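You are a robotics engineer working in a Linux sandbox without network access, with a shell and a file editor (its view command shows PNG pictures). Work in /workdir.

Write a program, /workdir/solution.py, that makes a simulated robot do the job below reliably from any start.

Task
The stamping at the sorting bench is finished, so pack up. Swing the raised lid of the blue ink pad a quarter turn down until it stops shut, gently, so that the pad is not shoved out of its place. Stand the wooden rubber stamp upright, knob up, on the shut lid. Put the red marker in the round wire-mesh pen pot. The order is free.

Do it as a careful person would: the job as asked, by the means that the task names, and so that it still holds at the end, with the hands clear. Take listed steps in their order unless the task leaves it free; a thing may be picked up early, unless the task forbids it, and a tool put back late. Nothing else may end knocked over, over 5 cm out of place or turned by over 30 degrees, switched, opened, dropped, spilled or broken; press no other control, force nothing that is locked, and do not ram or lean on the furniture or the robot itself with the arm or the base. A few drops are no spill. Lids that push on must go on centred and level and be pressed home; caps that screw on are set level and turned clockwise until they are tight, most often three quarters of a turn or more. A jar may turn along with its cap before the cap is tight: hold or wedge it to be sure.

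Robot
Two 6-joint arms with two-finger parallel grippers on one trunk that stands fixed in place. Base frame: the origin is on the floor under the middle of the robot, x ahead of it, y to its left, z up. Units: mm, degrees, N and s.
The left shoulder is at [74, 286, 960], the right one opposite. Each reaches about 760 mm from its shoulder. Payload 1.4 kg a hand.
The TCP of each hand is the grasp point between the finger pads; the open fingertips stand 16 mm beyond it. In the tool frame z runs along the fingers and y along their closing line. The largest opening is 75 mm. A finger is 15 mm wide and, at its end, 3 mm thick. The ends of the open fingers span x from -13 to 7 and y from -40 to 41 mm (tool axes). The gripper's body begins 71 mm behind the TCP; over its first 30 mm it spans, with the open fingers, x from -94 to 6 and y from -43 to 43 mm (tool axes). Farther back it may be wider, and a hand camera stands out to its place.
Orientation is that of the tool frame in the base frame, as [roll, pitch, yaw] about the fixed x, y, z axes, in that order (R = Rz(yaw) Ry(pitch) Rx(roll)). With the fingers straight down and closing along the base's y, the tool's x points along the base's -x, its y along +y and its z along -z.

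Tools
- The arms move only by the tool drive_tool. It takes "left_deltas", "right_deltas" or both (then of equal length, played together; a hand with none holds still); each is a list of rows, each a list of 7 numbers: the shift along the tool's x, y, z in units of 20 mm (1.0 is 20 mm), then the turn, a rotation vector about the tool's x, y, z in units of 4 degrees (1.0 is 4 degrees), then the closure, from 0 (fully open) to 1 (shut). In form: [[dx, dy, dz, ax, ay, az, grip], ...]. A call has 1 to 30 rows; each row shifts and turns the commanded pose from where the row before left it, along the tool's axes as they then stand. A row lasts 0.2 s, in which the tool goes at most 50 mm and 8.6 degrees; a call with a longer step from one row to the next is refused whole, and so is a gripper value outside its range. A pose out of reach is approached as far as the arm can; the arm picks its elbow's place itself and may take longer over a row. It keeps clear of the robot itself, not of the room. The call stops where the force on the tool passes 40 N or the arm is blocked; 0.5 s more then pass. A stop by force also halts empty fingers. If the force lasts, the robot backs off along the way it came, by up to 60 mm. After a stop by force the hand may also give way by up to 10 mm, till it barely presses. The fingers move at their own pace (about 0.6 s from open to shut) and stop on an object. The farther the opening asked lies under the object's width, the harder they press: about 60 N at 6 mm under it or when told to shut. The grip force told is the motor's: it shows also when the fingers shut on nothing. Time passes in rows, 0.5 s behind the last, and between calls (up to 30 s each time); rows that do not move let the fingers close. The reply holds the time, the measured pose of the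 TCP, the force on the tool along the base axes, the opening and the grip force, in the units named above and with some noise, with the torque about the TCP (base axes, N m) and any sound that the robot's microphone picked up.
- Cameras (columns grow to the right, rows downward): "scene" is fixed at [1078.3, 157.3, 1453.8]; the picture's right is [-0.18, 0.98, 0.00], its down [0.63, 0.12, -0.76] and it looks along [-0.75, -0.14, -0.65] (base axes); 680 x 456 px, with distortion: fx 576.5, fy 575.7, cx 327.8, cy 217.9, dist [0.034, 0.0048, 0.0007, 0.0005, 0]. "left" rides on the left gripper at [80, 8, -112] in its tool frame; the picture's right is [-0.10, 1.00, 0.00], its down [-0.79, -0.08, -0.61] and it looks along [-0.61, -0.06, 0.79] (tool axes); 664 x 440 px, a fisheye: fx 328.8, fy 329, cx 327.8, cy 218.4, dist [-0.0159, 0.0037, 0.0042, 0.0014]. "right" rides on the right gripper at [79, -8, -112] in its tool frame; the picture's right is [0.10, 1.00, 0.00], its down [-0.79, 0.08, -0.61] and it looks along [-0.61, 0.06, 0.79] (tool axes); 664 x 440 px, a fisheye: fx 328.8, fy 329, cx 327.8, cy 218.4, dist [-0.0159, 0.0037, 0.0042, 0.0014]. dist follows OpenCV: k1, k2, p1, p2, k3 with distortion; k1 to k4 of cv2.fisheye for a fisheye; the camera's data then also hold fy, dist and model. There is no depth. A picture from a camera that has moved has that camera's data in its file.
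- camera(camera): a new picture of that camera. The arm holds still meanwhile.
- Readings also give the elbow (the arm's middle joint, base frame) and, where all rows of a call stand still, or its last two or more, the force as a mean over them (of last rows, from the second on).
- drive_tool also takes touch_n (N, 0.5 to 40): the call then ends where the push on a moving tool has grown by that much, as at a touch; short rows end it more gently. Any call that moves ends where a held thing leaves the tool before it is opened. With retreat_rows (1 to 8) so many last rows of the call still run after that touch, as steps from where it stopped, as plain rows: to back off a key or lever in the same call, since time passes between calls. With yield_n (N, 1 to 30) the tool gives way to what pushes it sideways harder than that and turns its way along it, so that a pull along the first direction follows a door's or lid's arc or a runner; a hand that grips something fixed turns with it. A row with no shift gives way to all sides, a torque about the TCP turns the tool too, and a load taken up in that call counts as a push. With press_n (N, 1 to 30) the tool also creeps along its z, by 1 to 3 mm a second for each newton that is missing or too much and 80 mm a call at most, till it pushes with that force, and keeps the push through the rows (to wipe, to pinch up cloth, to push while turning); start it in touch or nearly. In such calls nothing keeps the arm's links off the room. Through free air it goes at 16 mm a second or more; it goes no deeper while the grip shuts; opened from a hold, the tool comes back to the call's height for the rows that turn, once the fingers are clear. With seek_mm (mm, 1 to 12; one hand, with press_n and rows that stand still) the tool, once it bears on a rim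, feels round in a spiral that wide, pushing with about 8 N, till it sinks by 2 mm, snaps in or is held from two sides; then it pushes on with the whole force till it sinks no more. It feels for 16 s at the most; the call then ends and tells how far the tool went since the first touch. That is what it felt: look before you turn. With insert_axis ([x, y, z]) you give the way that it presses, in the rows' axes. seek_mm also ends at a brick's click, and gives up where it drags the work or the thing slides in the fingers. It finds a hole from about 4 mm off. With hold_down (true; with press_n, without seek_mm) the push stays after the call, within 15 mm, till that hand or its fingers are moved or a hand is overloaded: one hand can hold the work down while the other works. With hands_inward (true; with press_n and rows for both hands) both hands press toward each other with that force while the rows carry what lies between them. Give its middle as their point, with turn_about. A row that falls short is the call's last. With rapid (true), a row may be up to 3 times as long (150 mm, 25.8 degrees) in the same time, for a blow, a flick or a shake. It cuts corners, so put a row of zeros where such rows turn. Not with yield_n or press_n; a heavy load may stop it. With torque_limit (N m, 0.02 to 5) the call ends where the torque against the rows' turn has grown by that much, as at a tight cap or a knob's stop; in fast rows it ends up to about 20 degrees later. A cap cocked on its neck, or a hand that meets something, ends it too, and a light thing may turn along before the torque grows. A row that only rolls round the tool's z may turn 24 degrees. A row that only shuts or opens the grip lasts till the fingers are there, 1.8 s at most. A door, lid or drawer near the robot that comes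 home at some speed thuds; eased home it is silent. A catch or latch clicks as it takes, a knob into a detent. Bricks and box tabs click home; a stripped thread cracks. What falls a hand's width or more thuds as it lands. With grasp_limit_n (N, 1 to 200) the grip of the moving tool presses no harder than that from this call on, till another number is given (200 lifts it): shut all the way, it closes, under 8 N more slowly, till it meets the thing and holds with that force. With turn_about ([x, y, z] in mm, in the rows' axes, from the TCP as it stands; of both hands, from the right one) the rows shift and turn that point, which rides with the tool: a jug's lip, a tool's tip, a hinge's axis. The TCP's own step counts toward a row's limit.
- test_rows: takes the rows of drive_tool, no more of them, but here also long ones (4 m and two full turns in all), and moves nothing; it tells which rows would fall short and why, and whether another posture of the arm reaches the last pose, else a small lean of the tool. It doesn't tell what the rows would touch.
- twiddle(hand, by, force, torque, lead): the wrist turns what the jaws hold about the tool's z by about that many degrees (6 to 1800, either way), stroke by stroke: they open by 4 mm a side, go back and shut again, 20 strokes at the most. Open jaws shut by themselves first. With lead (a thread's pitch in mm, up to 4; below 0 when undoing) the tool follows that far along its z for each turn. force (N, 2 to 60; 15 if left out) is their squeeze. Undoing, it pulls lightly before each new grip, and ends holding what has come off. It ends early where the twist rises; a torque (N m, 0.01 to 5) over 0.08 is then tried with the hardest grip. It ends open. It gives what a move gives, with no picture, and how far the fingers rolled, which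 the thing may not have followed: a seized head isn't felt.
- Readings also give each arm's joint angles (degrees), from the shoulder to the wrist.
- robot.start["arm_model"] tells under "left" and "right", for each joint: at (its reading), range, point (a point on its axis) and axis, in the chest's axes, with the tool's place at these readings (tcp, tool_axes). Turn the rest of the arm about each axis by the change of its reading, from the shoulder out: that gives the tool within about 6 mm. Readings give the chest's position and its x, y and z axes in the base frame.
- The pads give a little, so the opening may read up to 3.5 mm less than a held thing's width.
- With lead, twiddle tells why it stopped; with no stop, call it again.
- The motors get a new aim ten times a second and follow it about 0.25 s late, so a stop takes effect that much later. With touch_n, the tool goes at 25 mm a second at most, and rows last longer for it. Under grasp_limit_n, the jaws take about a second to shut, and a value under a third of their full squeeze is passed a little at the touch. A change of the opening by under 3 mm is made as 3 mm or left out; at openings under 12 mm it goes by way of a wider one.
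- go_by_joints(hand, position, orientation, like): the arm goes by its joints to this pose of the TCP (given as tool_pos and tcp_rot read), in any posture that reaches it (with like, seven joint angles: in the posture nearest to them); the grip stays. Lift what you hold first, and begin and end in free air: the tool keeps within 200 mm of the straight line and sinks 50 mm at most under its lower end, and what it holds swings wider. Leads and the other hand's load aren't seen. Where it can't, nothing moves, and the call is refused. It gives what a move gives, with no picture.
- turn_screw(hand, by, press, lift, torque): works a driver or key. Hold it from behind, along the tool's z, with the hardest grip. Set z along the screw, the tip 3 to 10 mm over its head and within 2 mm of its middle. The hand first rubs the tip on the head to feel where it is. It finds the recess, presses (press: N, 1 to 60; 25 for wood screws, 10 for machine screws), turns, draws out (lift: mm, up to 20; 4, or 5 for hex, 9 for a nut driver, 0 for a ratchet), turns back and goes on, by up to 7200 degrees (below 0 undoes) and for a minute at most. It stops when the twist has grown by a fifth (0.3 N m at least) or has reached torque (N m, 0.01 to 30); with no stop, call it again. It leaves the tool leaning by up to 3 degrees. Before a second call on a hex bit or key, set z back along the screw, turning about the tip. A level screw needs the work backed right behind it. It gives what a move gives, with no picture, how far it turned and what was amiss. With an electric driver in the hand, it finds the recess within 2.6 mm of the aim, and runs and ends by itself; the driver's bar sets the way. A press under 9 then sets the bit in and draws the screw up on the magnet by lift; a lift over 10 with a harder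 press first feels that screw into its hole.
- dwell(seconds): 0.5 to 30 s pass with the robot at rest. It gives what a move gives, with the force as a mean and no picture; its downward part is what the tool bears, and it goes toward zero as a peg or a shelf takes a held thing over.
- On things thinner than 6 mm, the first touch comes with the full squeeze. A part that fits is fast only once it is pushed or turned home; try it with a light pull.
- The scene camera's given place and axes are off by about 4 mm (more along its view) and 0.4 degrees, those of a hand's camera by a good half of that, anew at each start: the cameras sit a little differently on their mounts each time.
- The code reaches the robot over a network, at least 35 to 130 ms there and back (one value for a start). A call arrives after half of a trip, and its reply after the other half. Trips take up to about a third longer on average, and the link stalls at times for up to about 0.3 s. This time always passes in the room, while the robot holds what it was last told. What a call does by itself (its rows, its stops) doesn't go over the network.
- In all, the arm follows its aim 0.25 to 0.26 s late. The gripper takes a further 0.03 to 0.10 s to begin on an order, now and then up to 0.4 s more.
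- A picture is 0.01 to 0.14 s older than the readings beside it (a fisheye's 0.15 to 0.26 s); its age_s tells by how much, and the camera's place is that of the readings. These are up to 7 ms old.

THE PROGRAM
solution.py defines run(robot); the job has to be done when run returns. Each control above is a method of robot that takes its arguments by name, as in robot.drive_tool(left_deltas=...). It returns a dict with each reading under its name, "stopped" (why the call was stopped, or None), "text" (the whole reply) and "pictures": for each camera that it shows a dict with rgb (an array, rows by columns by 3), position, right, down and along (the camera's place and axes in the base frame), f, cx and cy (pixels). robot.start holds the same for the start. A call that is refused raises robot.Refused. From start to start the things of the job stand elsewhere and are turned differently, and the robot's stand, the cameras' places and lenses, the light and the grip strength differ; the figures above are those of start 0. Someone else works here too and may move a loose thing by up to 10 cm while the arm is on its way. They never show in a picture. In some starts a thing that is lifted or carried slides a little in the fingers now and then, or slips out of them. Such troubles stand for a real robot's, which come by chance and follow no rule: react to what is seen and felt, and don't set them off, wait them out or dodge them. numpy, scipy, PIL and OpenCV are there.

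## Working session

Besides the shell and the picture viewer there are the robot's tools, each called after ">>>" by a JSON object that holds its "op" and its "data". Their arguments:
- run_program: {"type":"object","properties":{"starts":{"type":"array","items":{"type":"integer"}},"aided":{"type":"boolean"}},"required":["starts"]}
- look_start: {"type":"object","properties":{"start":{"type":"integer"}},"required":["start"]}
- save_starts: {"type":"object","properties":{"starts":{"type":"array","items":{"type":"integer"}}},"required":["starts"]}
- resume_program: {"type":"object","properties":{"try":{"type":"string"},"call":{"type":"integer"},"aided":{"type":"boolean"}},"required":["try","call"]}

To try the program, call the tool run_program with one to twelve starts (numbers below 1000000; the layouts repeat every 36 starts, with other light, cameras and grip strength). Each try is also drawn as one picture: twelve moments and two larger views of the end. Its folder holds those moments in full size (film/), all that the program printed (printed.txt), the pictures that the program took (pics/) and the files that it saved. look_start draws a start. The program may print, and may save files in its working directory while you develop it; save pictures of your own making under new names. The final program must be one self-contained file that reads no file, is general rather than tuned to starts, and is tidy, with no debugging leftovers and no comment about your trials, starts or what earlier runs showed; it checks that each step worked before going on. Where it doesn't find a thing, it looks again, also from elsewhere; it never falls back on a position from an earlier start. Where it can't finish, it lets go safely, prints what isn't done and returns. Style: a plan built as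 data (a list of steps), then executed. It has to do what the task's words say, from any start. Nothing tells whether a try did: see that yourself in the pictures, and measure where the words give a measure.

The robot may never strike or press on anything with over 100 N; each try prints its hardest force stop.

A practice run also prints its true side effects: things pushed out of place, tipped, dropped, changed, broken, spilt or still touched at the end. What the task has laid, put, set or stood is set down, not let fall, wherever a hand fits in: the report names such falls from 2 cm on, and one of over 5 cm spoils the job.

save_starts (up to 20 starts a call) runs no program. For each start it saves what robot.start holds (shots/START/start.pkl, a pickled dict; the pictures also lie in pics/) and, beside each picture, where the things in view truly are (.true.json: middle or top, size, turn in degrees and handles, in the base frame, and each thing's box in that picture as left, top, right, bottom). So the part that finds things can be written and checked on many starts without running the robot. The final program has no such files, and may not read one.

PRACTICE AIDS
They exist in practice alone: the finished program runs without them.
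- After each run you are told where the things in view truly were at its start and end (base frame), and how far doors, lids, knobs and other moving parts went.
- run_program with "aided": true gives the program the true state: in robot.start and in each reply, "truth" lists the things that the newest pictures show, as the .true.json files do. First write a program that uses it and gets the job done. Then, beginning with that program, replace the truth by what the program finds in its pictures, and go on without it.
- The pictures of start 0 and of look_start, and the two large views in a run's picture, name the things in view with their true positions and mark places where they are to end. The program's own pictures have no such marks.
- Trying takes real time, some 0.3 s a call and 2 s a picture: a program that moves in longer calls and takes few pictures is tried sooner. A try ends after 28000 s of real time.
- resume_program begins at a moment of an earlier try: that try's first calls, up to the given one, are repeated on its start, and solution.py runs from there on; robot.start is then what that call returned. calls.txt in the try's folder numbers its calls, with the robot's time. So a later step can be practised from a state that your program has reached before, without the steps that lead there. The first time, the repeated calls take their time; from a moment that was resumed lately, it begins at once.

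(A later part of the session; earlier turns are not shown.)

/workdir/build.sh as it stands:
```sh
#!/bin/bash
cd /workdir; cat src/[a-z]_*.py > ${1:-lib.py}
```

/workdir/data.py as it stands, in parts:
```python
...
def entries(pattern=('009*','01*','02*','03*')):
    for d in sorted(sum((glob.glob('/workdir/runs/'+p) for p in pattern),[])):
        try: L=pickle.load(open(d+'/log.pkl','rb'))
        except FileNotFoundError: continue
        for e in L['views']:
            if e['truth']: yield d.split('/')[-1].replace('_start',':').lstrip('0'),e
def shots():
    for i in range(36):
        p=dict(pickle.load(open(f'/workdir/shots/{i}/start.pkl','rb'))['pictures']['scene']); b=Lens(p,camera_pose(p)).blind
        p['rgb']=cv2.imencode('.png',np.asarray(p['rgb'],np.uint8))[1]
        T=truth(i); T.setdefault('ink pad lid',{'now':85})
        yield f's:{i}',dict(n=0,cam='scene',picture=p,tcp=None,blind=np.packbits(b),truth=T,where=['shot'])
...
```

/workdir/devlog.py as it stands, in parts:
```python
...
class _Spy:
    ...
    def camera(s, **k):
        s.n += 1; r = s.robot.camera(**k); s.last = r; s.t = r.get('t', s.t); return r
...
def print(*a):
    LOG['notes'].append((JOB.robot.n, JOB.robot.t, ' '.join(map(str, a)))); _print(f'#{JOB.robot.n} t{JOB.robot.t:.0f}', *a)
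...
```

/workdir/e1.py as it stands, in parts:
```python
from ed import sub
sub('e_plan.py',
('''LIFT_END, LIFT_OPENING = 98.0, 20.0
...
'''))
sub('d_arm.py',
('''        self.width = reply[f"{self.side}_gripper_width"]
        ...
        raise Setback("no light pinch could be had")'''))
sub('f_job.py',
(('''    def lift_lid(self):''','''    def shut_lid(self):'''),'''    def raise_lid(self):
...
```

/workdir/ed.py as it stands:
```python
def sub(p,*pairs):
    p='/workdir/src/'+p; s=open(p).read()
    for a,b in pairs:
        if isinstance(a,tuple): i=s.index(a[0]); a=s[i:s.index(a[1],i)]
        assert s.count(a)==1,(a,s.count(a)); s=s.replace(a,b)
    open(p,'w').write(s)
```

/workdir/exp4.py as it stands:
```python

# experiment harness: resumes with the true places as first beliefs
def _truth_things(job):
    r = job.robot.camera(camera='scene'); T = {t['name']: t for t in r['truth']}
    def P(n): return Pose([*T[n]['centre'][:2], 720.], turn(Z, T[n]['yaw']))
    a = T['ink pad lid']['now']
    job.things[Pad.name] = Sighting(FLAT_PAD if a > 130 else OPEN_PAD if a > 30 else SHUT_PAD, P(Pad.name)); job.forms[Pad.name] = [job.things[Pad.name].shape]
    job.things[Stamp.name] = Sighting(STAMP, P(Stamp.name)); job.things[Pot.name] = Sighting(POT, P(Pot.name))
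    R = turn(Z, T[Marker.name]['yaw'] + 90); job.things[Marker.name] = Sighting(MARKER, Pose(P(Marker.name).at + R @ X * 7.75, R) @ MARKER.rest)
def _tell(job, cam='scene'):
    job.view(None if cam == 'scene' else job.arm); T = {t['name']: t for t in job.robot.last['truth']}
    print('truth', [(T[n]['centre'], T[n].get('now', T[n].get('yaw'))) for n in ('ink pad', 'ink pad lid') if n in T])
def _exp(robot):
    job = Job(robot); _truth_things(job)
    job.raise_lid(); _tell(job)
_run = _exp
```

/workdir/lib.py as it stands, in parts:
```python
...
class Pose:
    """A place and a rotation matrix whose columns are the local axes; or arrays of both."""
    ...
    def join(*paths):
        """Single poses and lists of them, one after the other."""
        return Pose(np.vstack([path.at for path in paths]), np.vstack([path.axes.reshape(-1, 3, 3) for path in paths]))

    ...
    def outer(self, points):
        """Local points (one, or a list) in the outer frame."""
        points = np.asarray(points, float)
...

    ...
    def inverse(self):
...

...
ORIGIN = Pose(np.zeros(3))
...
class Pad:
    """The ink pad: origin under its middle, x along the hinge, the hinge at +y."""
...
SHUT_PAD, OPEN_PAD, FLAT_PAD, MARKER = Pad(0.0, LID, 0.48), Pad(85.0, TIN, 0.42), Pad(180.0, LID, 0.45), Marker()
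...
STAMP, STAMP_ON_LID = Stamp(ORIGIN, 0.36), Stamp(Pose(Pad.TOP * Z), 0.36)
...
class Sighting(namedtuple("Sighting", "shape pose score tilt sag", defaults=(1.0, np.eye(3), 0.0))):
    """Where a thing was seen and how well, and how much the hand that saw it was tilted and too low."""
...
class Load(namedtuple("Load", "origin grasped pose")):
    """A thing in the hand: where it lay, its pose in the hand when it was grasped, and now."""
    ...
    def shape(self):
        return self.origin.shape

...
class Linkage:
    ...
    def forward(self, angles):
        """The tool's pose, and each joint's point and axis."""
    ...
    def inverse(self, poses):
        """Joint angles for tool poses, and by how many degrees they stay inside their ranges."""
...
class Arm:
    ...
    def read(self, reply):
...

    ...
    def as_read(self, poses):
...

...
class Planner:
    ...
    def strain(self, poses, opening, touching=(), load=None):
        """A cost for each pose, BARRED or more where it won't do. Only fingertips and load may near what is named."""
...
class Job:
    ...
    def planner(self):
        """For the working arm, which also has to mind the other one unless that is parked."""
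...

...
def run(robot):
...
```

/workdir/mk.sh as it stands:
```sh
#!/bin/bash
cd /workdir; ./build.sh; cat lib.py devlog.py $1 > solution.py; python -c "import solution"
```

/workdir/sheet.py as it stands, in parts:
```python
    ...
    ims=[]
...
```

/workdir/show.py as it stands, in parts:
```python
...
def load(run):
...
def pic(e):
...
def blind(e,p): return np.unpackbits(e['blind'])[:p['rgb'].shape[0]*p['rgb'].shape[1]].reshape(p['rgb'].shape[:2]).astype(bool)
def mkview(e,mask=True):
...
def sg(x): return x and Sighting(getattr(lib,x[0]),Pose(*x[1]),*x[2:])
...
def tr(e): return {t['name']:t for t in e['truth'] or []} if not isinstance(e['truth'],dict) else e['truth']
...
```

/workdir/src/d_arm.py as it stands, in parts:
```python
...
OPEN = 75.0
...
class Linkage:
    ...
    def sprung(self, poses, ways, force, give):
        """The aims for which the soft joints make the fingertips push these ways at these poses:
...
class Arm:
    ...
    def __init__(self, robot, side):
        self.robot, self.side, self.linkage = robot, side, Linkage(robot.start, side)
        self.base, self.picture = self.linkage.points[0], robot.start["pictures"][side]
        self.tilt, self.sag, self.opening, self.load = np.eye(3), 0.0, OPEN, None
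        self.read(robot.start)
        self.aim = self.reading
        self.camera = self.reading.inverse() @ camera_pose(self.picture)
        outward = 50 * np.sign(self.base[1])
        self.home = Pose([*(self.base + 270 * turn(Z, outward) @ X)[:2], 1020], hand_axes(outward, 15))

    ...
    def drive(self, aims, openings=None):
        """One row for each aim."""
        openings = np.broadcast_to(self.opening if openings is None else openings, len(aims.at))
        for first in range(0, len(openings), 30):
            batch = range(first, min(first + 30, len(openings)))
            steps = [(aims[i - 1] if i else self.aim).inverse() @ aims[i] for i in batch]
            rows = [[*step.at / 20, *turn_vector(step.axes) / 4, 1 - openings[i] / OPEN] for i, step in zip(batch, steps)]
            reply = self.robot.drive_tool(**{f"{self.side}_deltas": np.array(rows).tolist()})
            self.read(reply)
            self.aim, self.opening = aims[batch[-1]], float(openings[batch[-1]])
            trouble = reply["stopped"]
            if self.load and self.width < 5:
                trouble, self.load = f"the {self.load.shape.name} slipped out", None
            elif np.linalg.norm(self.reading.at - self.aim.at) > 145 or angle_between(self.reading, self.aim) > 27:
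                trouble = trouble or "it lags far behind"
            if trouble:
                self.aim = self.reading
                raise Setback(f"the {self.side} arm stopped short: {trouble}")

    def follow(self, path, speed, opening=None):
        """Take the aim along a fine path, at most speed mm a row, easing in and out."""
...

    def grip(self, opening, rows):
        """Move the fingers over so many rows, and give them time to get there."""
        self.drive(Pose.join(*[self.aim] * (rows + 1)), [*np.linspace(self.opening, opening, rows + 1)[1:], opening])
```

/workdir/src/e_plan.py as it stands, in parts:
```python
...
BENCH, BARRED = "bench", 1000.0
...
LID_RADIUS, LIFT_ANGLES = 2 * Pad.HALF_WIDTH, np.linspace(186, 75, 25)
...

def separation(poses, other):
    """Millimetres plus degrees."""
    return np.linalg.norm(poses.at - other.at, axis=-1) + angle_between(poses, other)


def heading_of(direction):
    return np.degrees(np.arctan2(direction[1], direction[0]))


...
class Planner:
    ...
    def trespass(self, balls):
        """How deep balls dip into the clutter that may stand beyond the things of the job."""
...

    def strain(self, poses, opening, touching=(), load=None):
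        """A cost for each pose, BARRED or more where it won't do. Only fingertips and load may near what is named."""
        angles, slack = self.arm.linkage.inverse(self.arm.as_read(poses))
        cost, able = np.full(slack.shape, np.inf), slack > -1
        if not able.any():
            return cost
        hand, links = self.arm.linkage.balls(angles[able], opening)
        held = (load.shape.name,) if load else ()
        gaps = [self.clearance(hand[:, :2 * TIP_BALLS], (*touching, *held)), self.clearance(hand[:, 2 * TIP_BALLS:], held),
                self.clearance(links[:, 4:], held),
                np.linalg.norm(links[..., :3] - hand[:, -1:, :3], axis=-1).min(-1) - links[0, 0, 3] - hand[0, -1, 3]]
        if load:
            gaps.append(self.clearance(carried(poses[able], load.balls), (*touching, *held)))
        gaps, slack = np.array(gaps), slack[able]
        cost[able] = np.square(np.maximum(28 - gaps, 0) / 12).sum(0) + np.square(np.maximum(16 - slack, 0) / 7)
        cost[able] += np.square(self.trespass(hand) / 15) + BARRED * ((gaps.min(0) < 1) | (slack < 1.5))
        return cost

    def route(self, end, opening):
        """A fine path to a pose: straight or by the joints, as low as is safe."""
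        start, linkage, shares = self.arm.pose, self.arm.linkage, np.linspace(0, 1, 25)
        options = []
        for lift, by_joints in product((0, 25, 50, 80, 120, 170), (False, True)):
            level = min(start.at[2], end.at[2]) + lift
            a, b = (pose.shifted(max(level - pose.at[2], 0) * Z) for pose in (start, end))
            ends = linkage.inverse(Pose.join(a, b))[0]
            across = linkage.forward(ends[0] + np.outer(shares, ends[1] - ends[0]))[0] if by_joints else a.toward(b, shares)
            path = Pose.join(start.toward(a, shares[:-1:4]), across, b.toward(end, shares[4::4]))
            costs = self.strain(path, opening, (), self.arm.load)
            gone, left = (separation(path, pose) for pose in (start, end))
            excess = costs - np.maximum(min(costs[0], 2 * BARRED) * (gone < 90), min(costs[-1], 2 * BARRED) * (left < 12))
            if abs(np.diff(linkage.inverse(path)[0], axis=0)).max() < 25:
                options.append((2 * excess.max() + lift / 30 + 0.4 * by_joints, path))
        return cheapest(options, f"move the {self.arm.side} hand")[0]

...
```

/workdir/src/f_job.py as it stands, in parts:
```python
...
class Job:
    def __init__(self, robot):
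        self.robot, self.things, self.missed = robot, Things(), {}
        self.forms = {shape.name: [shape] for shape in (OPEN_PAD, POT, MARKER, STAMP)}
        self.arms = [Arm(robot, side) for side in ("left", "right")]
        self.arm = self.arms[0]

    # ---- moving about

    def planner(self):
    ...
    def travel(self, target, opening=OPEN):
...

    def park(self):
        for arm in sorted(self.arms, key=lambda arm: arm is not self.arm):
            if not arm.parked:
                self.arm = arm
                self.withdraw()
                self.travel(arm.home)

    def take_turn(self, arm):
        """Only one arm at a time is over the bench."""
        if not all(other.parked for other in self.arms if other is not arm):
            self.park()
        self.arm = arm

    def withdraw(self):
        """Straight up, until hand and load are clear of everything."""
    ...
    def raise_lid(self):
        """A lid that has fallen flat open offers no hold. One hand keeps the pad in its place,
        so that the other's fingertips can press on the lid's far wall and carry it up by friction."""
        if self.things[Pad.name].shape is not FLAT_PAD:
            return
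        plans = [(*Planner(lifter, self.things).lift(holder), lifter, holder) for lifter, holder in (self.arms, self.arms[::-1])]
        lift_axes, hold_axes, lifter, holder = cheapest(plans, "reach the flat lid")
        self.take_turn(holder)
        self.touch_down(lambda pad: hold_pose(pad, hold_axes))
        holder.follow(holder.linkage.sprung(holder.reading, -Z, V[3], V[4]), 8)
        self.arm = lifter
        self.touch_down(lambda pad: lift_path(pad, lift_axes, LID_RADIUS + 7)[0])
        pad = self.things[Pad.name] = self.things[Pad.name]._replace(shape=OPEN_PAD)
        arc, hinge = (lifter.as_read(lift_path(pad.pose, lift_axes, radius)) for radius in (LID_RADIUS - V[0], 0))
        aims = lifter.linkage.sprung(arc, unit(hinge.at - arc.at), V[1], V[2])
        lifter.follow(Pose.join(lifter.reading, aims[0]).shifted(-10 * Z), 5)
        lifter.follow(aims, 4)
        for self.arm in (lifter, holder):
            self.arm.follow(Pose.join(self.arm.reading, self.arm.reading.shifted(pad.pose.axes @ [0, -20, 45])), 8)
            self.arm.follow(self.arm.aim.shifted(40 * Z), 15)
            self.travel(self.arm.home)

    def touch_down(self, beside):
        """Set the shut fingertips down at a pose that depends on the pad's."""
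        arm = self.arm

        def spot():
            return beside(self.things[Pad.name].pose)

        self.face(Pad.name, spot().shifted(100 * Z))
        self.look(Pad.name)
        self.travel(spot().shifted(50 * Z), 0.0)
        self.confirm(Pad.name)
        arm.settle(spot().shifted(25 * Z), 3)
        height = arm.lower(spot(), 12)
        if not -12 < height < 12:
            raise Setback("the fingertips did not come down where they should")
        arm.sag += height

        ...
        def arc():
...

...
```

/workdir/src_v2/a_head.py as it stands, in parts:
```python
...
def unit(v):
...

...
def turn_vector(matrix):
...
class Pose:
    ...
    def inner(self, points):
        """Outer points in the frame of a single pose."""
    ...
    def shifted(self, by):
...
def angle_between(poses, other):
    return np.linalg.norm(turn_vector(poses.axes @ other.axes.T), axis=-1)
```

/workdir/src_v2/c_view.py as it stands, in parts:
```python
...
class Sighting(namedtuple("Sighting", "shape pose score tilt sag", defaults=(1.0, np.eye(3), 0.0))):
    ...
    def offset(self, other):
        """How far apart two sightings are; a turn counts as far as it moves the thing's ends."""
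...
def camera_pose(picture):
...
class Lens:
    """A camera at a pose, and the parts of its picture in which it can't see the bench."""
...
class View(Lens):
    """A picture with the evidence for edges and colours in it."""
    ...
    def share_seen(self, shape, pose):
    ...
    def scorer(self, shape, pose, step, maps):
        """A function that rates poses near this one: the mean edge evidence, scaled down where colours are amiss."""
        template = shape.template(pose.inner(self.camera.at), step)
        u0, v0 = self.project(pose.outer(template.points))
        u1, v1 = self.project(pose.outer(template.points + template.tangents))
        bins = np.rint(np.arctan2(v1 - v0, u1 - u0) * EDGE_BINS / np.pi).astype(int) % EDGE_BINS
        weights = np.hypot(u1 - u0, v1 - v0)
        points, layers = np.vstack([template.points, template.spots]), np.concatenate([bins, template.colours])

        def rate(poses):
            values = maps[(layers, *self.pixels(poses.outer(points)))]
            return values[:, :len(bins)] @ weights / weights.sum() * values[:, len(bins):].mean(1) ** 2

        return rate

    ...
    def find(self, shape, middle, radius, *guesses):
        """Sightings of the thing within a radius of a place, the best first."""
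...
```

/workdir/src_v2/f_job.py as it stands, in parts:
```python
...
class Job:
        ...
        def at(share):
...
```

```bash
cd /workdir; export OMP_NUM_THREADS=1 OPENBLAS_NUM_THREADS=1; python show.py 35:16 moves 25 60 2>&1 | grep -v lower | cut -c1-200 | head -30; echo; python show.py 34:9 moves 20 80 | grep -v lower | cut -c1-330; cat runs/034_start9/printed.txt; cat dev.py
```

```text
25 50.5 l 15 attempt/do/raise_lid [576.6, -102.0, 741.0] lag [37.6, -32.0, 77.0] 12.7 F [-5, 2, 9] w 0.0  
26 57.2 r 30 touch_down/face/travel [435.7, -274.3, 889.0] lag [-3.3, -2.6, 2.2] 0.8 F [-5, 0, -1] w 74.8  
27 60.6 r 14 touch_down/face/travel [518.0, -184.2, 839.8] lag [0.2, -1.9, 3.7] 0.8 F [-9, -3, 0] w 74.8  
29 64.0 r 3 raise_lid/touch_down/travel [492.3, -212.6, 787.8] lag [0.1, 2.7, -2.8] 0.9 F [6, 1, 0] w 0.0  
31 67.5 r 3 raise_lid/touch_down/settle [499.4, -220.3, 775.6] lag [3.4, 1.1, 7.8] 0.5 F [0, 1, 2] w 0.0  
32 68.5 r 2 raise_lid/touch_down/settle [492.6, -220.6, 762.2] lag [1.5, -0.7, 5.3] 0.4 F [-7, -2, 2] w 0.0  
33 69.3 r 1 raise_lid/touch_down/settle [493.8, -219.4, 763.3] lag [0.7, -1.3, 4.0] 0.3 F [-4, -1, 0] w 0.0  
46 82.1 r 10 attempt/do/raise_lid [505.3, -212.5, 735.9] lag [-11.9, -14.2, 4.2] 3.7 F [-11, -3, 6] w 0.0  
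47 88.8 r 30 attempt/do/raise_lid [555.8, -153.5, 814.2] lag [9.4, 2.9, 23.3] 3.0 F [-10, -4, 5] w 0.0  
48 89.6 r 1 attempt/do/raise_lid [560.1, -150.7, 814.0] lag [12.0, 4.3, 23.3] 3.5 F [-6, -2, 5] w 0.0  
49 92.8 r 13 attempt/do/raise_lid [575.1, -137.3, 863.0] lag [1.3, -1.2, 4.0] 0.7 F [-9, -3, -1] w 0.0  
50 94.2 r 4 attempt/do/raise_lid [575.1, -136.8, 903.2] lag [1.3, -0.7, 4.2] 0.7 F [-9, -4, -2] w 0.0  
51 100.9 r 30 do/raise_lid/travel [332.3, -403.8, 987.2] lag [4.5, 0.8, 0.6] 0.7 F [2, -1, 1] w 75.0  
52 104.3 r 14 do/raise_lid/travel [233.1, -504.7, 1017.9] lag [-0.5, 1.9, -0.5] 0.5 F [-2, 5, -4] w 75.0  
53 109.5 l 23 attempt/do/raise_lid [586.1, -85.5, 771.3] lag [-4.2, 1.9, -14.7] 1.3 F [-3, 1, -2] w 0.0  
54 110.9 l 4 attempt/do/raise_lid [587.5, -86.0, 811.3] lag [-2.8, 1.4, -14.7] 1.2 F [-1, -1, -3] w 0.0  
55 117.2 l 28 do/raise_lid/travel [233.6, 504.9, 1020.6] lag [-0.1, -2.1, -1.2] 0.5 F [-2, -5, -4] w 74.8  
57 122.2 r 21 attempt/do/travel [565.4, -115.3, 853.7] lag [0.5, -0.7, 4.8] 0.7 F [-11, -6, -1] w 0.0  
58 127.1 r 21 attempt/do [522.8, -160.2, 790.0] lag [-1.4, -0.4, -5.3] 1.1 F [1, 2, 0] w 0.0  
59 128.8 r 6 attempt/do [522.0, -161.0, 845.2] lag [-2.2, -1.2, -10.1] 1.2 F [-2, -1, -3] w 0.0  
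60 133.3 r 19 do/park/travel [232.0, -505.6, 1017.8] lag [-1.6, 1.0, -0.6] 0.6 F [-2, 2, -4] w 75.0  

23 46.7 r 5 attempt/do/raise_lid [498.1, -116.3, 741.5] lag [19.2, 12.2, 24.8] 5.3 F [-1, 0, 6] w 0.0  
24 51.8 l 22 touch_down/face/travel [425.6, -7.1, 837.4] lag [-2.4, 3.4, 1.4] 0.2 F [-6, 5, 0] w 75.1  
26 54.9 l 4 raise_lid/touch_down/travel [494.7, 31.0, 789.0] lag [-2.4, 0.3, 2.2] 0.4 F [-6, 3, 1] w 0.0  
28 58.1 l 3 raise_lid/touch_down/settle [502.3, 31.9, 760.5] lag [-0.5, -2.0, 4.8] 0.7 F [-6, 3, 2] w 0.0  
29 58.9 l 1 raise_lid/touch_down/settle [501.7, 33.2, 757.9] lag [0.7, -2.5, 4.8] 0.7 F [-6, 3, 2] w 0.0  
39 69.3 l 11 attempt/do/raise_lid [503.8, 18.7, 737.2] lag [0.8, 15.5, 2.4] 2.3 F [-5, 6, 4] w 0.0  
40 75.9 l 30 attempt/do/raise_lid [503.7, -58.5, 817.3] lag [6.2, -8.6, 25.3] 3.4 F [-6, 5, 3] w 0.0  
41 76.7 l 1 attempt/do/raise_lid [504.8, -61.4, 817.1] lag [7.0, -9.4, 25.3] 3.6 F [-5, 4, 3] w 0.0  
42 79.9 l 13 attempt/do/raise_lid [506.4, -80.4, 866.0] lag [0.9, 1.0, 3.9] 0.6 F [-8, 7, -1] w 0.0  
43 81.3 l 4 attempt/do/raise_lid [505.8, -80.9, 899.0] lag [0.3, 0.5, -3.1] 1.0 F [-1, 2, 2] w 0.0  {'left hand out of reach, approached as far as the arm can': "row 4 (row 4: the arm can't take that pose from this posture; short by 9.0 mm and 0.0 degrees)"}
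#43 t81 setback: there is no free way to move the left hand
Traceback (most recent call last):
  File "solution.py", line 1526, in run
    try: _run(_Spy(robot))
         ~~~~^^^^^^^^^^^^^
  File "solution.py", line 1563, in _exp
    _truth_things(job); n = job.robot.n; job.attempt([(Job.raise_lid,)]); job.park(); b = _state(job)
                                                                          ~~~~~~~~^^
  File "solution.py", line 1085, in park
    self.travel(arm.home)
    ~~~~~~~~~~~^^^^^^^^^^
  File "solution.py", line 1078, in travel
    arm.follow(arm.as_read(self.planner().route(target, max(opening, arm.width))), speed, opening)
                           ~~~~~~~~~~~~~~~~~~~~^^^^^^^^^^^^^^^^^^^^^^^^^^^^^^^^^
  File "solution.py", line 892, in route
    return cheapest(options, f"move the {self.arm.side} hand")[0]
           ~~~~~~~~^^^^^^^^^^^^^^^^^^^^^^^^^^^^^^^^^^^^^^^^^^^
  File "solution.py", line 831, in cheapest
    raise Setback(f"there is no free way to {what}")
<run_path>.Setback: there is no free way to move the left hand
import pickle, json, time, sys
from lib import *
from sheet import sheet
def truth(i):
    T={}
    for c in ['left','right','scene']:
        for t in json.load(open(f'/workdir/shots/{i}/pics/000_{c}.true.json'))['things']: T[t['name']]=t
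    return T
def true_pose(T,shape):
    t=T[shape.name]; c=np.array(t['centre'],float)
    if shape.name=='red marker':
        R=turn(Z,t['yaw']+90); return Pose(np.array([*c[:2],720])+R@X*7.75,R)@shape.rest
    return Pose(np.array([*c[:2],720.]),turn(Z,t['yaw']))
def draw(v,shape,pose,r=None,size=400,gain=1.4,spots=True):
    t=shape.template(pose.inner(v.camera.at),3.5)
    u,w=v.project(pose.outer(t.points)); cx,cy=int((u.min()+u.max())/2),int((w.min()+w.max())/2)
    r=r or int(max(np.ptp(u),np.ptp(w))/2*1.25)+3; s=size/(2*r)
    M=np.array([[s,0,size/2-s*cx],[0,s,size/2-s*cy]])
    im=cv2.warpAffine(np.clip(v.picture['rgb'][:,:,::-1]*gain,0,255).astype(np.uint8),M,(size,size),flags=cv2.INTER_CUBIC)
    for a,b in zip(u,w): cv2.circle(im,(int(round(s*(a-cx)+size/2)),int(round(s*(b-cy)+size/2))),1,(0,255,0),-1)
    if spots:
        u,w=v.project(pose.outer(t.spots))
        for a,b,c in zip(u,w,t.colours): cv2.drawMarker(im,(int(s*(a-cx)+size/2),int(s*(b-cy)+size/2)),{WOOD:(0,0,255),RED:(0,255,255),WHITE:(255,0,0),GREY:(255,255,255),TIN:(255,255,0),CLOTH:(255,128,0)}[c],0,5)
    return im
def perr(shape,p,q):
    d=p.outer(shape.key_spot)-q.outer(shape.key_spot); y=turn_vector(p.axes@q.axes.T)[2]
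    per=360 if shape in (OPEN_PAD,FLAT_PAD,MARKER) else 180
    return d, (0 if shape is POT else (y+per/2)%per-per/2)
FORMS={Pad.name:(OPEN_PAD,SHUT_PAD,FLAT_PAD),Pot.name:(POT,),Marker.name:(MARKER,),Stamp.name:(STAMP,STAMP_ON_SIDE,STAMP_ON_END)}
```

```bash
cd /workdir; export OMP_NUM_THREADS=1 OPENBLAS_NUM_THREADS=1; ./build.sh; ls shots | tr '\n' ' '; cat t_plan.py; cat > replay.py <<'E'
"""state(RUN:START, n): a Job as it stood after call n"""
from show import *
class Fake:
    def __init__(s, i): s.start = pickle.load(open(f'/workdir/shots/{i%36}/start.pkl','rb')); s.Refused = ValueError
def state(run, n):
    L = load(run); job = Job(Fake(int(run.split(':')[1])))
    e = [e for e in L['views'] if e['n'] <= n][-1]
    for k, s in e['things'].items(): job.things[k] = sg(s)
    for f in e['finds']:
        if f['new']: s = sg(f['new']); job.things[s.shape.name] = s
    for a in job.arms:
        d = e['arms'][a.side]; a.tilt, a.sag, a.reading, a.width, a.angles = d['tilt'], d['sag'], Pose(*d['reading']), d['width'], d['angles']
        if d['load']: a.load = Load(Sighting(getattr(lib, d['load'][0]), ORIGIN), Pose(*d['load'][2]), Pose(*d['load'][1]))
        ms = [m for m in L['moves'] if m['side'] == a.side and m['n'] <= n]
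        if ms:
            m = ms[-1]; a.read({f'{a.side}_tcp_rot': m['rot'], f'{a.side}_tool_pos': m['pos'], f'{a.side}_joint angles': m['q'], f'{a.side}_gripper_width': m['w']}); a.aim = Pose(*m['aim']); job.last = a if m['n'] == n else getattr(job, 'last', a)
    job.arm = job.last
    return job
E
cat > v/t.py <<'E'
import sys; sys.path.insert(0,'/workdir')
from replay import *
job = state('34:9', 43); job.things[Pad.name] = job.things[Pad.name]._replace(shape=OPEN_PAD)
a = job.arm; print(a.side, a.angles, a.linkage.range.T, a.linkage.inverse(a.reading))
P = job.planner()
for op in (0, 75):
    print(op, P.strain(Pose.join(a.pose, a.pose), op))
    for by in (True,):
        ends = a.linkage.inverse(Pose.join(a.pose, a.home))[0]; path = a.linkage.forward(ends[0] + np.outer(np.linspace(0,1,25), ends[1]-ends[0]))[0]
        print(P.strain(path, op).round(), a.linkage.inverse(a.as_read(path))[1].round(1))
E
python v/t.py
```

```text
0 1 10 11 12 13 14 15 16 17 18 19 2 20 21 22 23 24 25 26 27 28 29 3 30 31 32 33 34 35 4 5 6 7 8 9 from dev import *
import multiprocessing as mp
class FakeRobot:
    def __init__(s,i): s.start=pickle.load(open(f'shots/{i}/start.pkl','rb'))
def world(i):
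    T=truth(i); return Things({s.name:Sighting(s,true_pose(T,s)) for s in [OPEN_PAD,STAMP,MARKER,POT]})
def desc(a,p):
    q,sl=a.linkage.inverse(p); return f"{q.round().astype(int).tolist()} tilt {np.degrees(np.arccos(-p.axes[2,2])):.0f}".replace(', ',',')
def one(i):
    r=FakeRobot(i); W=world(i); s=f'{i}: '; t0=time.time()
    A=[Arm(r,h) for h in ('left','right')]
    s+='push '+' '.join(f'{Planner(a,W).push()[0]:.1f}' for a in A)
    W[Pad.name]=W[Pad.name]._replace(shape=SHUT_PAD)
    for E in (MARKER_TO_POT,STAMP_TO_LID):
        P=[(*Planner(a,W).carry(E),a) for a in A]
        s+=' | '+E.name[-6:]+' '+' '.join(f'{p[0]:.1f}' for p in P)
        c,g,a=min(P,key=lambda p:p[0]); G=E.grasps(W[E.name].pose)[0][g]; h=G.inverse()@W[E.name].pose
        c,k=Planner(a,W).set_down(E,Load(W[E.name],h,h)); goals,_,gc=E.goals(W)
        s+=f' {desc(a,G)} > {desc(a,goals[k]@h.inverse())} gc{gc[k]:.1f}'
        if E is MARKER_TO_POT: del W[E.name]; W[Pot.name]=W[Pot.name]._replace(shape=FULL_POT)
    return s+f' {time.time()-t0:.1f}s'
if __name__=='__main__':
    with mp.Pool(2) as p:
        for s in p.imap(one,eval(sys.argv[1])): print(s,flush=True)
left [37.1 70.1 15.4 73.  92.6 74.4] [[-148.  -88.    2.  -88.    2. -118.]
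 [ 173.  118.  175.   88.  178.  118.]] (array([37.1252441 , 68.58198084, 18.55277242, 71.36442864, 92.59868229,
       74.40592668]), array(-5.28400441))
0 [inf inf]
[      inf       inf       inf       inf       inf 1.006e+03 1.005e+03
 3.000e+00 2.000e+00 1.000e+00 0.000e+00 0.000e+00 0.000e+00 0.000e+00
 0.000e+00 0.000e+00 0.000e+00 0.000e+00 0.000e+00 0.000e+00 0.000e+00
 0.000e+00 0.000e+00 0.000e+00 0.000e+00] [-4.4 -4.4 -3.9 -3.2 -2.1 -0.7  1.1  3.2  5.6  8.4 11.5 14.9 15.5 15.6
 15.7 15.8 15.9 16.  16.2 16.3 16.4 16.5 16.7 16.8 17. ]
75 [inf inf]
[      inf       inf       inf       inf       inf 1.006e+03 1.005e+03
 3.000e+00 2.000e+00 1.000e+00 0.000e+00 0.000e+00 0.000e+00 0.000e+00
 0.000e+00 0.000e+00 0.000e+00 0.000e+00 0.000e+00 0.000e+00 0.000e+00
 0.000e+00 0.000e+00 0.000e+00 0.000e+00] [-4.4 -4.4 -3.9 -3.2 -2.1 -0.7  1.1  3.2  5.6  8.4 11.5 14.9 15.5 15.6
 15.7 15.8 15.9 16.  16.2 16.3 16.4 16.5 16.7 16.8 17. ]
```

```bash
cd /workdir; cat bench.py data.py; ls v/*.pkl 2>/dev/null | head; cat bview.py | head -30
```

```text
"""bench.py name tag [every] : best true and best false score round the true place"""
from data import *
from multiprocessing import Pool
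NAME={'pad':'ink pad','stamp':'rubber stamp','marker':'red marker','pot':'pen pot'}[sys.argv[1]]
def sn(shape): return [k for k in 'OPEN_PAD FLAT_PAD SHUT_PAD MARKER POT FULL_POT STAMP STAMP_ON_LID STAMP_ON_SIDE STAMP_ON_END'.split() if getattr(lib,k) is shape][0]
def one(x):
    key,e=x; T=tr(e); st=state(T,NAME)
    if not st: return
    sh,pose=st; p=pic(e); l=Lens(p,Pose(*e['camera']) if 'camera' in e else camera_pose(p)); l.blind=blind(e,p)
    share=View.share_seen(l,sh,pose)
    if share<0.55 or (e['cam']!='scene' and np.linalg.norm(l.camera.at-pose.at)>450): return
    v=mkview(e); t=Sighting(sh,pose)
    if NAME=='ink pad' and (s:=state(T,'rubber stamp')) and s[0] is STAMP_ON_LID: v.hide_balls(carried(s[1],Stamp.balls))
    forms=FORMS[NAME] if sh is not STAMP_ON_LID else (STAMP_ON_LID,STAMP_ON_SIDE)
    F=[s for f in forms for s in v.find(f,t.place,130)]
    good=lambda s: s.shape is sh and s.offset(t)<(45 if e['cam']!='scene' else 25)
    pos=max([s for s in F if good(s)],key=lambda s:s.score,default=None)
    near=lambda s: np.linalg.norm(s.place-t.place)<40
    form=max([s.score for s in F if s.shape is not sh],default=0)
    far=max([s.score for s in F if s.shape is sh and not good(s) and (pos is None or s.offset(pos)>25)],default=0)
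    return dict(key=key,n=e['n'],scene=e['cam']=='scene',shape=sn(sh),share=share,pos=pos.score if pos else 0,form=form,far=far,where=(e['where'] or [''])[-1],err=pos and pos.offset(t))
def report(R):
    for shape,scene in sorted({(r['shape'],r['scene']) for r in R}):
        Q=[r for r in R if r['shape']==shape and r['scene']==scene]; g=lambda k: np.array([r[k] for r in Q])
        print(shape,'scene' if scene else 'hand',len(Q),'pos',np.percentile(g('pos'),[0,5,25,50]).round(2),'form',np.percentile(g('form'),[50,95,100]).round(2),'far',np.percentile(g('far'),[50,95,100]).round(2),
              'margin',np.percentile(g('pos')-np.maximum(g('form'),g('far')),[0,5,25]).round(2),'err',np.percentile([r['err'] or 0 for r in Q],[50,95]).round(1))
        print('    worst',[(r['key'],r['n'],round(r['pos'],2),round(r['form'],2),round(r['far'],2)) for r in sorted(Q,key=lambda r:r['pos']-max(r['form'],r['far'],0.7))[:4]])
if __name__=='__main__':
    every=int(sys.argv[3]) if len(sys.argv)>3 else 1
    R=[r for r in Pool(2).map(one,[*entries(),*shots()][::every],4) if r]; pickle.dump(R,open(f'v/b_{sys.argv[1]}_{sys.argv[2]}.pkl','wb')); report(R)
from show import *
def entries(pattern=('009*','01*','02*','03*')):
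    for d in sorted(sum((glob.glob('/workdir/runs/'+p) for p in pattern),[])):
        try: L=pickle.load(open(d+'/log.pkl','rb'))
        except FileNotFoundError: continue
        for e in L['views']:
            if e['truth']: yield d.split('/')[-1].replace('_start',':').lstrip('0'),e
def shots():
    for i in range(36):
        p=dict(pickle.load(open(f'/workdir/shots/{i}/start.pkl','rb'))['pictures']['scene']); b=Lens(p,camera_pose(p)).blind
        p['rgb']=cv2.imencode('.png',np.asarray(p['rgb'],np.uint8))[1]
        T=truth(i); T.setdefault('ink pad lid',{'now':85})
        yield f's:{i}',dict(n=0,cam='scene',picture=p,tcp=None,blind=np.packbits(b),truth=T,where=['shot'])
def state(T,name):
    """true (shape,pose) if at rest in a known form"""
    if name not in T: return None
    t=T[name]
    if name=='ink pad':
        if 'ink pad lid' not in T: return None
        a=T['ink pad lid']['now']; sh=OPEN_PAD if 65<a<100 else SHUT_PAD if a<3 else FLAT_PAD if a>170 else None
        return sh and (sh,true_pose(T,sh))
    if name=='rubber stamp':
        z=t['foot_top_z'][0]
        if t['tilt']<3 and abs(z-720)<2: return STAMP,true_pose(T,STAMP)
        if t['tilt']<3 and abs(z-735)<2: return STAMP_ON_LID,true_pose(T,STAMP)@STAMP_ON_LID.rest
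        return None
    if name=='red marker': return (MARKER,true_pose(T,MARKER)) if t['tilt']>85 and t['centre'][2]<730 else None
    return POT,true_pose(T,POT)
v/b_pad_a.pkl
v/b_pad_old.pkl
v/col.pkl
"""bview.py name tag filter sortkey count: best fit of each form"""
from data import *
NAME={'pad':'ink pad','stamp':'rubber stamp','marker':'red marker','pot':'pen pot'}[sys.argv[1]]
R=pickle.load(open(f'v/b_{sys.argv[1]}_{sys.argv[2]}.pkl','rb'))
Q=sorted([r for r in R if eval(sys.argv[3],dict(r))],key=lambda r:eval(sys.argv[4],dict(r)))[:int(sys.argv[5])]
want={(r['key'],r['n']):r for r in Q}; out={}
for key,e in [*entries(),*shots()]:
    if (key,e['n']) in want:
        r=want[key,e['n']]; v=mkview(e); sh,pose=state(tr(e),NAME); t=Sighting(sh,pose)
        im=np.clip(v.picture['rgb'][:,:,::-1]*1.3,0,255).astype(np.uint8).copy(); im[v.blind]=im[v.blind]//2+np.array([40,0,40],np.uint8)
        u,w=v.project(t.place); rad=max(40,1.7*max(sh.span,60)*v.pixels_per_mm(t.place)); size=300; s=size/(2*rad)
        im=cv2.warpAffine(im,np.array([[s,0,size/2-s*u],[0,s,size/2-s*w]],float),(size,size),flags=cv2.INTER_CUBIC)
        for k,f in enumerate(FORMS[NAME] if sh is not STAMP_ON_LID else (STAMP_ON_LID,STAMP_ON_SIDE)):
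            b=(v.find(f,t.place,130) or [None])[0]
            if b:
                P=seen_pose(v.tcp,b); col=(0,255,0) if f is sh else [(0,0,255),(0,160,255),(255,0,255)][k]
                for a,c in zip(*v.project(P.outer(f.template(P.inner(v.camera.at),3.5).points))): cv2.circle(im,(int(s*(a-u)+size/2),int(s*(c-w)+size/2)),1,col,-1)
        out[key,e['n']]=im
sheet([out[k] for k in want],'v/s.png',cols=6,labels=[f"{r['key']} #{r['n']} p{r['pos']:.2f} f{r['form']:.2f} x{r['far']:.2f}" for r in Q])
```

```bash
cd /workdir; export OMP_NUM_THREADS=1 OPENBLAS_NUM_THREADS=1; cat > v/e.py <<'E'
import sys; sys.path.insert(0,'/workdir')
from ed import sub
sub('c_view.py',
 ("        weights = np.hypot(u1 - u0, v1 - v0)\n", "        weights = np.hypot(u1 - u0, v1 - v0) + 1e-6\n"))
sub('d_arm.py',
 ("        self.tilt, self.sag, self.opening, self.load = np.eye(3), 0.0, OPEN, None\n",
  "        self.tilt, self.sag, self.opening, self.load, self.pressing = np.eye(3), 0.0, OPEN, None, False\n"),
 ("            elif np.linalg.norm(self.reading.at - self.aim.at) > 145 or angle_between(self.reading, self.aim) > 27:\n",
  "            elif separation(self.reading, self.aim) > 55 and not self.pressing:\n"),
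 ("    def grip(self, opening, rows):\n",
  '''    def bear_down(self, force, give):
        """Keep the fingertips pressed on what they touch, until the arm is told to relax."""
        self.pressing = True
        self.follow(self.linkage.sprung(self.reading, -Z, force, give), 8)

    def relax(self):
        if self.pressing:
            self.pressing = False
            self.follow(self.reading, 8)

    def grip(self, opening, rows):
'''))
sub('e_plan.py',
 (('def separation(poses, other):', 'def heading_of'), ''),
 ("        cost, able = np.full(slack.shape, np.inf), slack > -1\n        if not able.any():\n            return cost\n",
  "        cost, able = np.square(np.maximum(16 - slack, 0) / 7) + BARRED * (slack < 1.5), slack > -1\n        cost[~able] += BARRED\n        if not able.any():\n            return cost\n"),
 ("""        gaps, slack = np.array(gaps), slack[able]
        cost[able] = np.square(np.maximum(28 - gaps, 0) / 12).sum(0) + np.square(np.maximum(16 - slack, 0) / 7)
        cost[able] += np.square(self.trespass(hand) / 15) + BARRED * ((gaps.min(0) < 1) | (slack < 1.5))
""", """        gaps = np.array(gaps)
        cost[able] += np.square(np.maximum(28 - gaps, 0) / 12).sum(0) + BARRED * (gaps.min(0) < 1)
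        cost[able] += np.square(self.trespass(hand) / 15)
"""),
 ("np.maximum(min(costs[0], 2 * BARRED) * (gone < 90), min(costs[-1], 2 * BARRED) * (left < 12))", "np.maximum(costs[0] * (gone < 90), costs[-1] * (left < 12))"))
sub('a_head.py',
 ("    return np.linalg.norm(turn_vector(poses.axes @ other.axes.T), axis=-1)\n", '''    return np.linalg.norm(turn_vector(poses.axes @ other.axes.T), axis=-1)


def separation(poses, other):
    """Millimetres plus degrees."""
    return np.linalg.norm(poses.at - other.at, axis=-1) + angle_between(poses, other)
'''))
sub('f_job.py',
 (("    def park(self):", "    def take_turn"), '''    def retire(self, arm):
        self.arm = arm
        self.withdraw()
        self.travel(arm.home)

    def park(self):
        for arm in sorted(self.arms, key=lambda arm: arm is not self.arm):
            if not arm.parked:
                self.retire(arm)

'''),
 ("        arm = self.arm\n        poses = arm.pose.shifted(np.outer(range(0, 161, 20), Z))\n", "        arm = self.arm\n        arm.relax()\n        poses = arm.pose.shifted(np.outer(range(0, 161, 20), Z))\n"),
 ("        holder.follow(holder.linkage.sprung(holder.reading, -Z, V[3], V[4]), 8)\n", "        holder.bear_down(force=13, give=72)\n"),
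 ("(LID_RADIUS - V[0], 0))", "(LID_RADIUS - 10, 0))"),
 ("unit(hinge.at - arc.at), V[1], V[2])", "unit(hinge.at - arc.at), force=5, give=15)"),
 (("        for self.arm in (lifter, holder):", "    def touch_down"), '''        for arm in (lifter, holder):
            arm.relax()
            arm.follow(Pose.join(arm.reading, arm.reading.shifted(pad.pose.axes @ [0, -20, 45])), 8)
            self.retire(arm)

'''))
E
python v/e.py; ./build.sh; python v/t.py | head -3; cat > v/t2.py <<'E'
import sys; sys.path.insert(0,'/workdir')
from replay import *
job = state('34:9', 43); job.things[Pad.name] = job.things[Pad.name]._replace(shape=OPEN_PAD)
a = job.arm; p = job.planner().route(a.home, 75); print(p.at[::4].round(), job.planner().strain(p, 75).round()[::2])
E
python v/t2.py
cat > bench2.py <<'E'
"""bench2.py tag every: for pads, the best sighting of each form"""
from data import *
from multiprocessing import Pool
FS=(OPEN_PAD,SHUT_PAD,FLAT_PAD)
def one(x):
    key,e=x; T=tr(e); st=state(T,'ink pad')
    if not st: return
    sh,pose=st; p=pic(e); l=Lens(p,Pose(*e['camera']) if 'camera' in e else camera_pose(p)); l.blind=blind(e,p)
    share=View.share_seen(l,sh,pose)
    if share<0.55 or (e['cam']!='scene' and np.linalg.norm(l.camera.at-pose.at)>450): return
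    s=state(T,'rubber stamp')
    if s and s[0] is STAMP_ON_LID: return
    v=mkview(e); t=Sighting(sh,pose)
    F=[[(s.score,np.linalg.norm(s.place-t.place),s._replace(shape=sh).offset(t),t.pose.inner(s.place)[:2].round()) for s in v.find(f,t.place,130)] for f in FS]
    return dict(key=key,n=e['n'],scene=e['cam']=='scene',true=FS.index(sh),share=share,F=F,where=e['where'],eye=pose.inner(v.camera.at))
if __name__=='__main__':
    R=[r for r in Pool(2).map(one,[*entries(),*shots()][::int(sys.argv[2])],4) if r]; pickle.dump(R,open(f'v/b2_{sys.argv[1]}.pkl','wb')); print(len(R))
E
nohup python bench2.py a 1 > v/b2.out 2>&1 &
```

```text
left [37.1 70.1 15.4 73.  92.6 74.4] [[-148.  -88.    2.  -88.    2. -118.]
 [ 173.  118.  175.   88.  178.  118.]] (array([37.1252441 , 68.58198084, 18.55277242, 71.36442864, 92.59868229,
       74.40592668]), array(-5.28400441))
[[ 506.  -81.  898.]
 [ 506.  -81.  915.]
 [ 483.  -32.  931.]
 [ 438.   66.  947.]
 [ 392.  164.  964.]
 [ 347.  262.  980.]
 [ 302.  360.  996.]
 [ 256.  458. 1012.]
 [ 234.  507. 1020.]
 [ 234.  507. 1020.]] [2009. 2229. 2229. 2229.    0.    0.    0.    0.    0.    0.    0.    0.
    0.    0.    0.    0.    0.    0.    0.]
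```

```bash
cd /workdir; sed -i 's/^VARIANTS = .*/VARIANTS = [1, 2]/' exp12.py; cat exp4.py exp12.py > v/x.py; ./mk.sh v/x.py
```

```text
(no output)
```

>>> {"op": "run_program", "data": {"starts": [9,16,15,3], "aided": true}}

```text
start 9: the program ran to its end; ended at 191 s after 94 calls; force stops 0; side effects: none; picture: runs/036_start9/film.png
truly, at the start (base frame, mm): ink pad lid middle [495.0, -55.0, 764.0], turned to 85.0 degrees (shut 0.0, open 180.0); rubber stamp middle [314.0, -197.0, 759.0], turned -63.0 degrees; ink pad middle [496.0, -94.0, 726.0], turned 2.0 degrees; red marker middle [465.0, 105.0, 727.0], turned -90.0 degrees; pen pot middle [389.0, 275.0, 769.0], turned 102.0 degrees; marker cap middle [532.0, 105.0, 727.0], turned -90.0 degrees
truly, at the end (base frame, mm): ink pad lid middle [500.0, -15.0, 723.0], turned to 180.0 degrees (shut 0.0, open 180.0); rubber stamp middle [314.0, -197.0, 759.0], turned -63.0 degrees; ink pad middle [504.0, -88.0, 726.0], turned 3.0 degrees; red marker middle [465.0, 105.0, 727.0], turned -90.0 degrees; pen pot middle [389.0, 275.0, 769.0], turned 102.0 degrees
truly, parts that move: ink pad lid turns from 0 (shut) to 180 (open) degrees: 85 at the start, 76.5 to 180 on the way, 180 at the end; large catalogue cover turns from 0 (shut) to 178 (open) degrees: -0 at the start, -0 to -0 on the way, -0 at the end
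1 # 8 lid 76.5 pad [4. 1.] 0.0
2 # 51 lid 180.0 pad [4. 3.] 1.0

start 16: the program ran to its end; ended at 219 s after 107 calls; force stops 0; side effects: none; picture: runs/036_start16/film.png
truly, at the start (base frame, mm): ink pad lid middle [546.0, -148.0, 764.0], turned to 85.0 degrees (shut 0.0, open 180.0); rubber stamp middle [427.0, -262.0, 759.0], turned 146.0 degrees; ink pad middle [572.0, -119.0, 726.0], turned 138.0 degrees; red marker middle [565.0, 55.0, 727.0], turned -90.0 degrees; pen pot middle [448.0, 184.0, 769.0], turned -180.0 degrees
truly, at the end (base frame, mm): ink pad lid middle [558.0, -131.0, 764.0], turned to 73.6 degrees (shut 0.0, open 180.0); rubber stamp middle [427.0, -262.0, 759.0], turned 146.0 degrees; ink pad middle [581.0, -109.0, 726.0], turned 135.0 degrees; red marker middle [565.0, 55.0, 727.0], turned -90.0 degrees; pen pot middle [448.0, 184.0, 769.0], turned -180.0 degrees
truly, parts that move: ink pad lid turns from 0 (shut) to 180 (open) degrees: 85 at the start, 73.6 to 180 on the way, 73.6 at the end
1 # 8 lid 84.5 pad [ 1. -7.] -2.0
2 # 56 lid 73.6 pad [-0. -8.] -1.0

start 15: the program ran to its end; ended at 78 s after 30 calls; force stops 0; side effects: none; picture: runs/036_start15/film.png
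truly, at the start (base frame, mm): ink pad lid middle [357.0, -416.0, 764.0], turned to 85.0 degrees (shut 0.0, open 180.0); rubber stamp middle [264.0, -460.0, 759.0], turned 74.0 degrees; ink pad middle [353.0, -377.0, 726.0], turned -173.0 degrees; red marker middle [438.0, -290.0, 727.0], turned -135.0 degrees; pen pot middle [499.0, -8.0, 769.0], turned -156.0 degrees; marker cap middle [485.0, -337.0, 727.0], turned -135.0 degrees; oblong clear tub middle [559.0, -501.0, 754.0], turned -137.0 degrees; oblong transfer offcut middle [370.0, -691.0, 725.0], its own corners [[377.0, -663.0, 724.0], [342.0, -701.0, 724.0], [362.0, -720.0, 724.0], [398.0, -682.0, 724.0]], 100% lying open; cut-out transfer middle [398.0, -696.0, 725.0], its own corners [[396.0, -659.0, 724.0], [362.0, -695.0, 726.0], [412.0, -718.0, 724.0], [420.0, -709.0, 724.0]], 100% lying open; large black button middle [621.0, -433.0, 730.0], turned -112.0 degrees; pointed transfer offcut middle [372.0, -740.0, 724.0], its own corners [[368.0, -723.0, 724.0], [368.0, -723.0, 724.0], [371.0, -756.0, 724.0], [388.0, -744.0, 724.0]], 100% lying open
truly, at the end (base frame, mm): ink pad lid middle [361.0, -450.0, 723.0], turned to 180.0 degrees (shut 0.0, open 180.0); rubber stamp middle [264.0, -460.0, 759.0], turned 74.0 degrees; ink pad middle [353.0, -378.0, 726.0], turned -173.0 degrees; red marker middle [438.0, -290.0, 727.0], turned -135.0 degrees; pen pot middle [499.0, -8.0, 769.0], turned -156.0 degrees; oblong transfer offcut middle [370.0, -691.0, 725.0], its own corners [[377.0, -663.0, 724.0], [342.0, -701.0, 724.0], [362.0, -720.0, 724.0], [398.0, -682.0, 724.0]], 100% lying open; cut-out transfer middle [398.0, -696.0, 725.0], its own corners [[396.0, -659.0, 724.0], [362.0, -695.0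, 726.0], [412.0, -718.0, 724.0], [420.0, -709.0, 724.0]], 100% lying open; pointed transfer offcut middle [372.0, -740.0, 724.0], its own corners [[368.0, -723.0, 724.0], [368.0, -723.0, 724.0], [371.0, -756.0, 724.0], [388.0, -744.0, 724.0]], 100% lying open; marker cap middle [485.0, -337.0, 727.0], turned -135.0 degrees; oblong clear tub middle [559.0, -501.0, 754.0], turned -137.0 degrees; blank grey slip middle [212.0, -838.0, 731.0], its own corners [[223.0, -811.0, 730.0], [186.0, -852.0, 730.0], [201.0, -866.0, 730.0], [239.0, -825.0, 729.0]], 100% lying open
truly, parts that move: ink pad lid turns from 0 (shut) to 180 (open) degrees: 85 at the start, 85 to 180 on the way, 180 at the end
#13 t33 setback: the ink pad is not where it was
1 # 8 lid 180.0 pad [0. 0.] 0.0
#23 t63 setback: the ink pad is not where it was
2 # 18 lid 180.0 pad [0. 0.] 0.0

start 3: the program ran to its end; ended at 49 s after 14 calls; force stops 0; side effects: none; picture: runs/036_start3/film.png
truly, at the start (base frame, mm): ink pad lid middle [422.0, -2.0, 764.0], turned to 85.0 degrees (shut 0.0, open 180.0); rubber stamp middle [354.0, -43.0, 759.0], turned -63.0 degrees; ink pad middle [459.0, -14.0, 726.0], turned 72.0 degrees; red marker middle [465.0, 105.0, 727.0], turned -90.0 degrees; pen pot middle [518.0, 249.0, 769.0], turned 79.0 degrees; marker cap middle [532.0, 105.0, 727.0], turned -90.0 degrees
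truly, at the end (base frame, mm): ink pad lid middle [403.0, 4.0, 757.0], turned to 118.6 degrees (shut 0.0, open 180.0); rubber stamp middle [354.0, -43.0, 759.0], turned -63.0 degrees; ink pad middle [459.0, -14.0, 726.0], turned 72.0 degrees; red marker middle [465.0, 105.0, 727.0], turned -90.0 degrees; pen pot middle [518.0, 249.0, 769.0], turned 79.0 degrees
truly, parts that move: ink pad lid turns from 0 (shut) to 180 (open) degrees: 85 at the start, 85 to 118.6 on the way, 118.6 at the end
not flat 118.6
```

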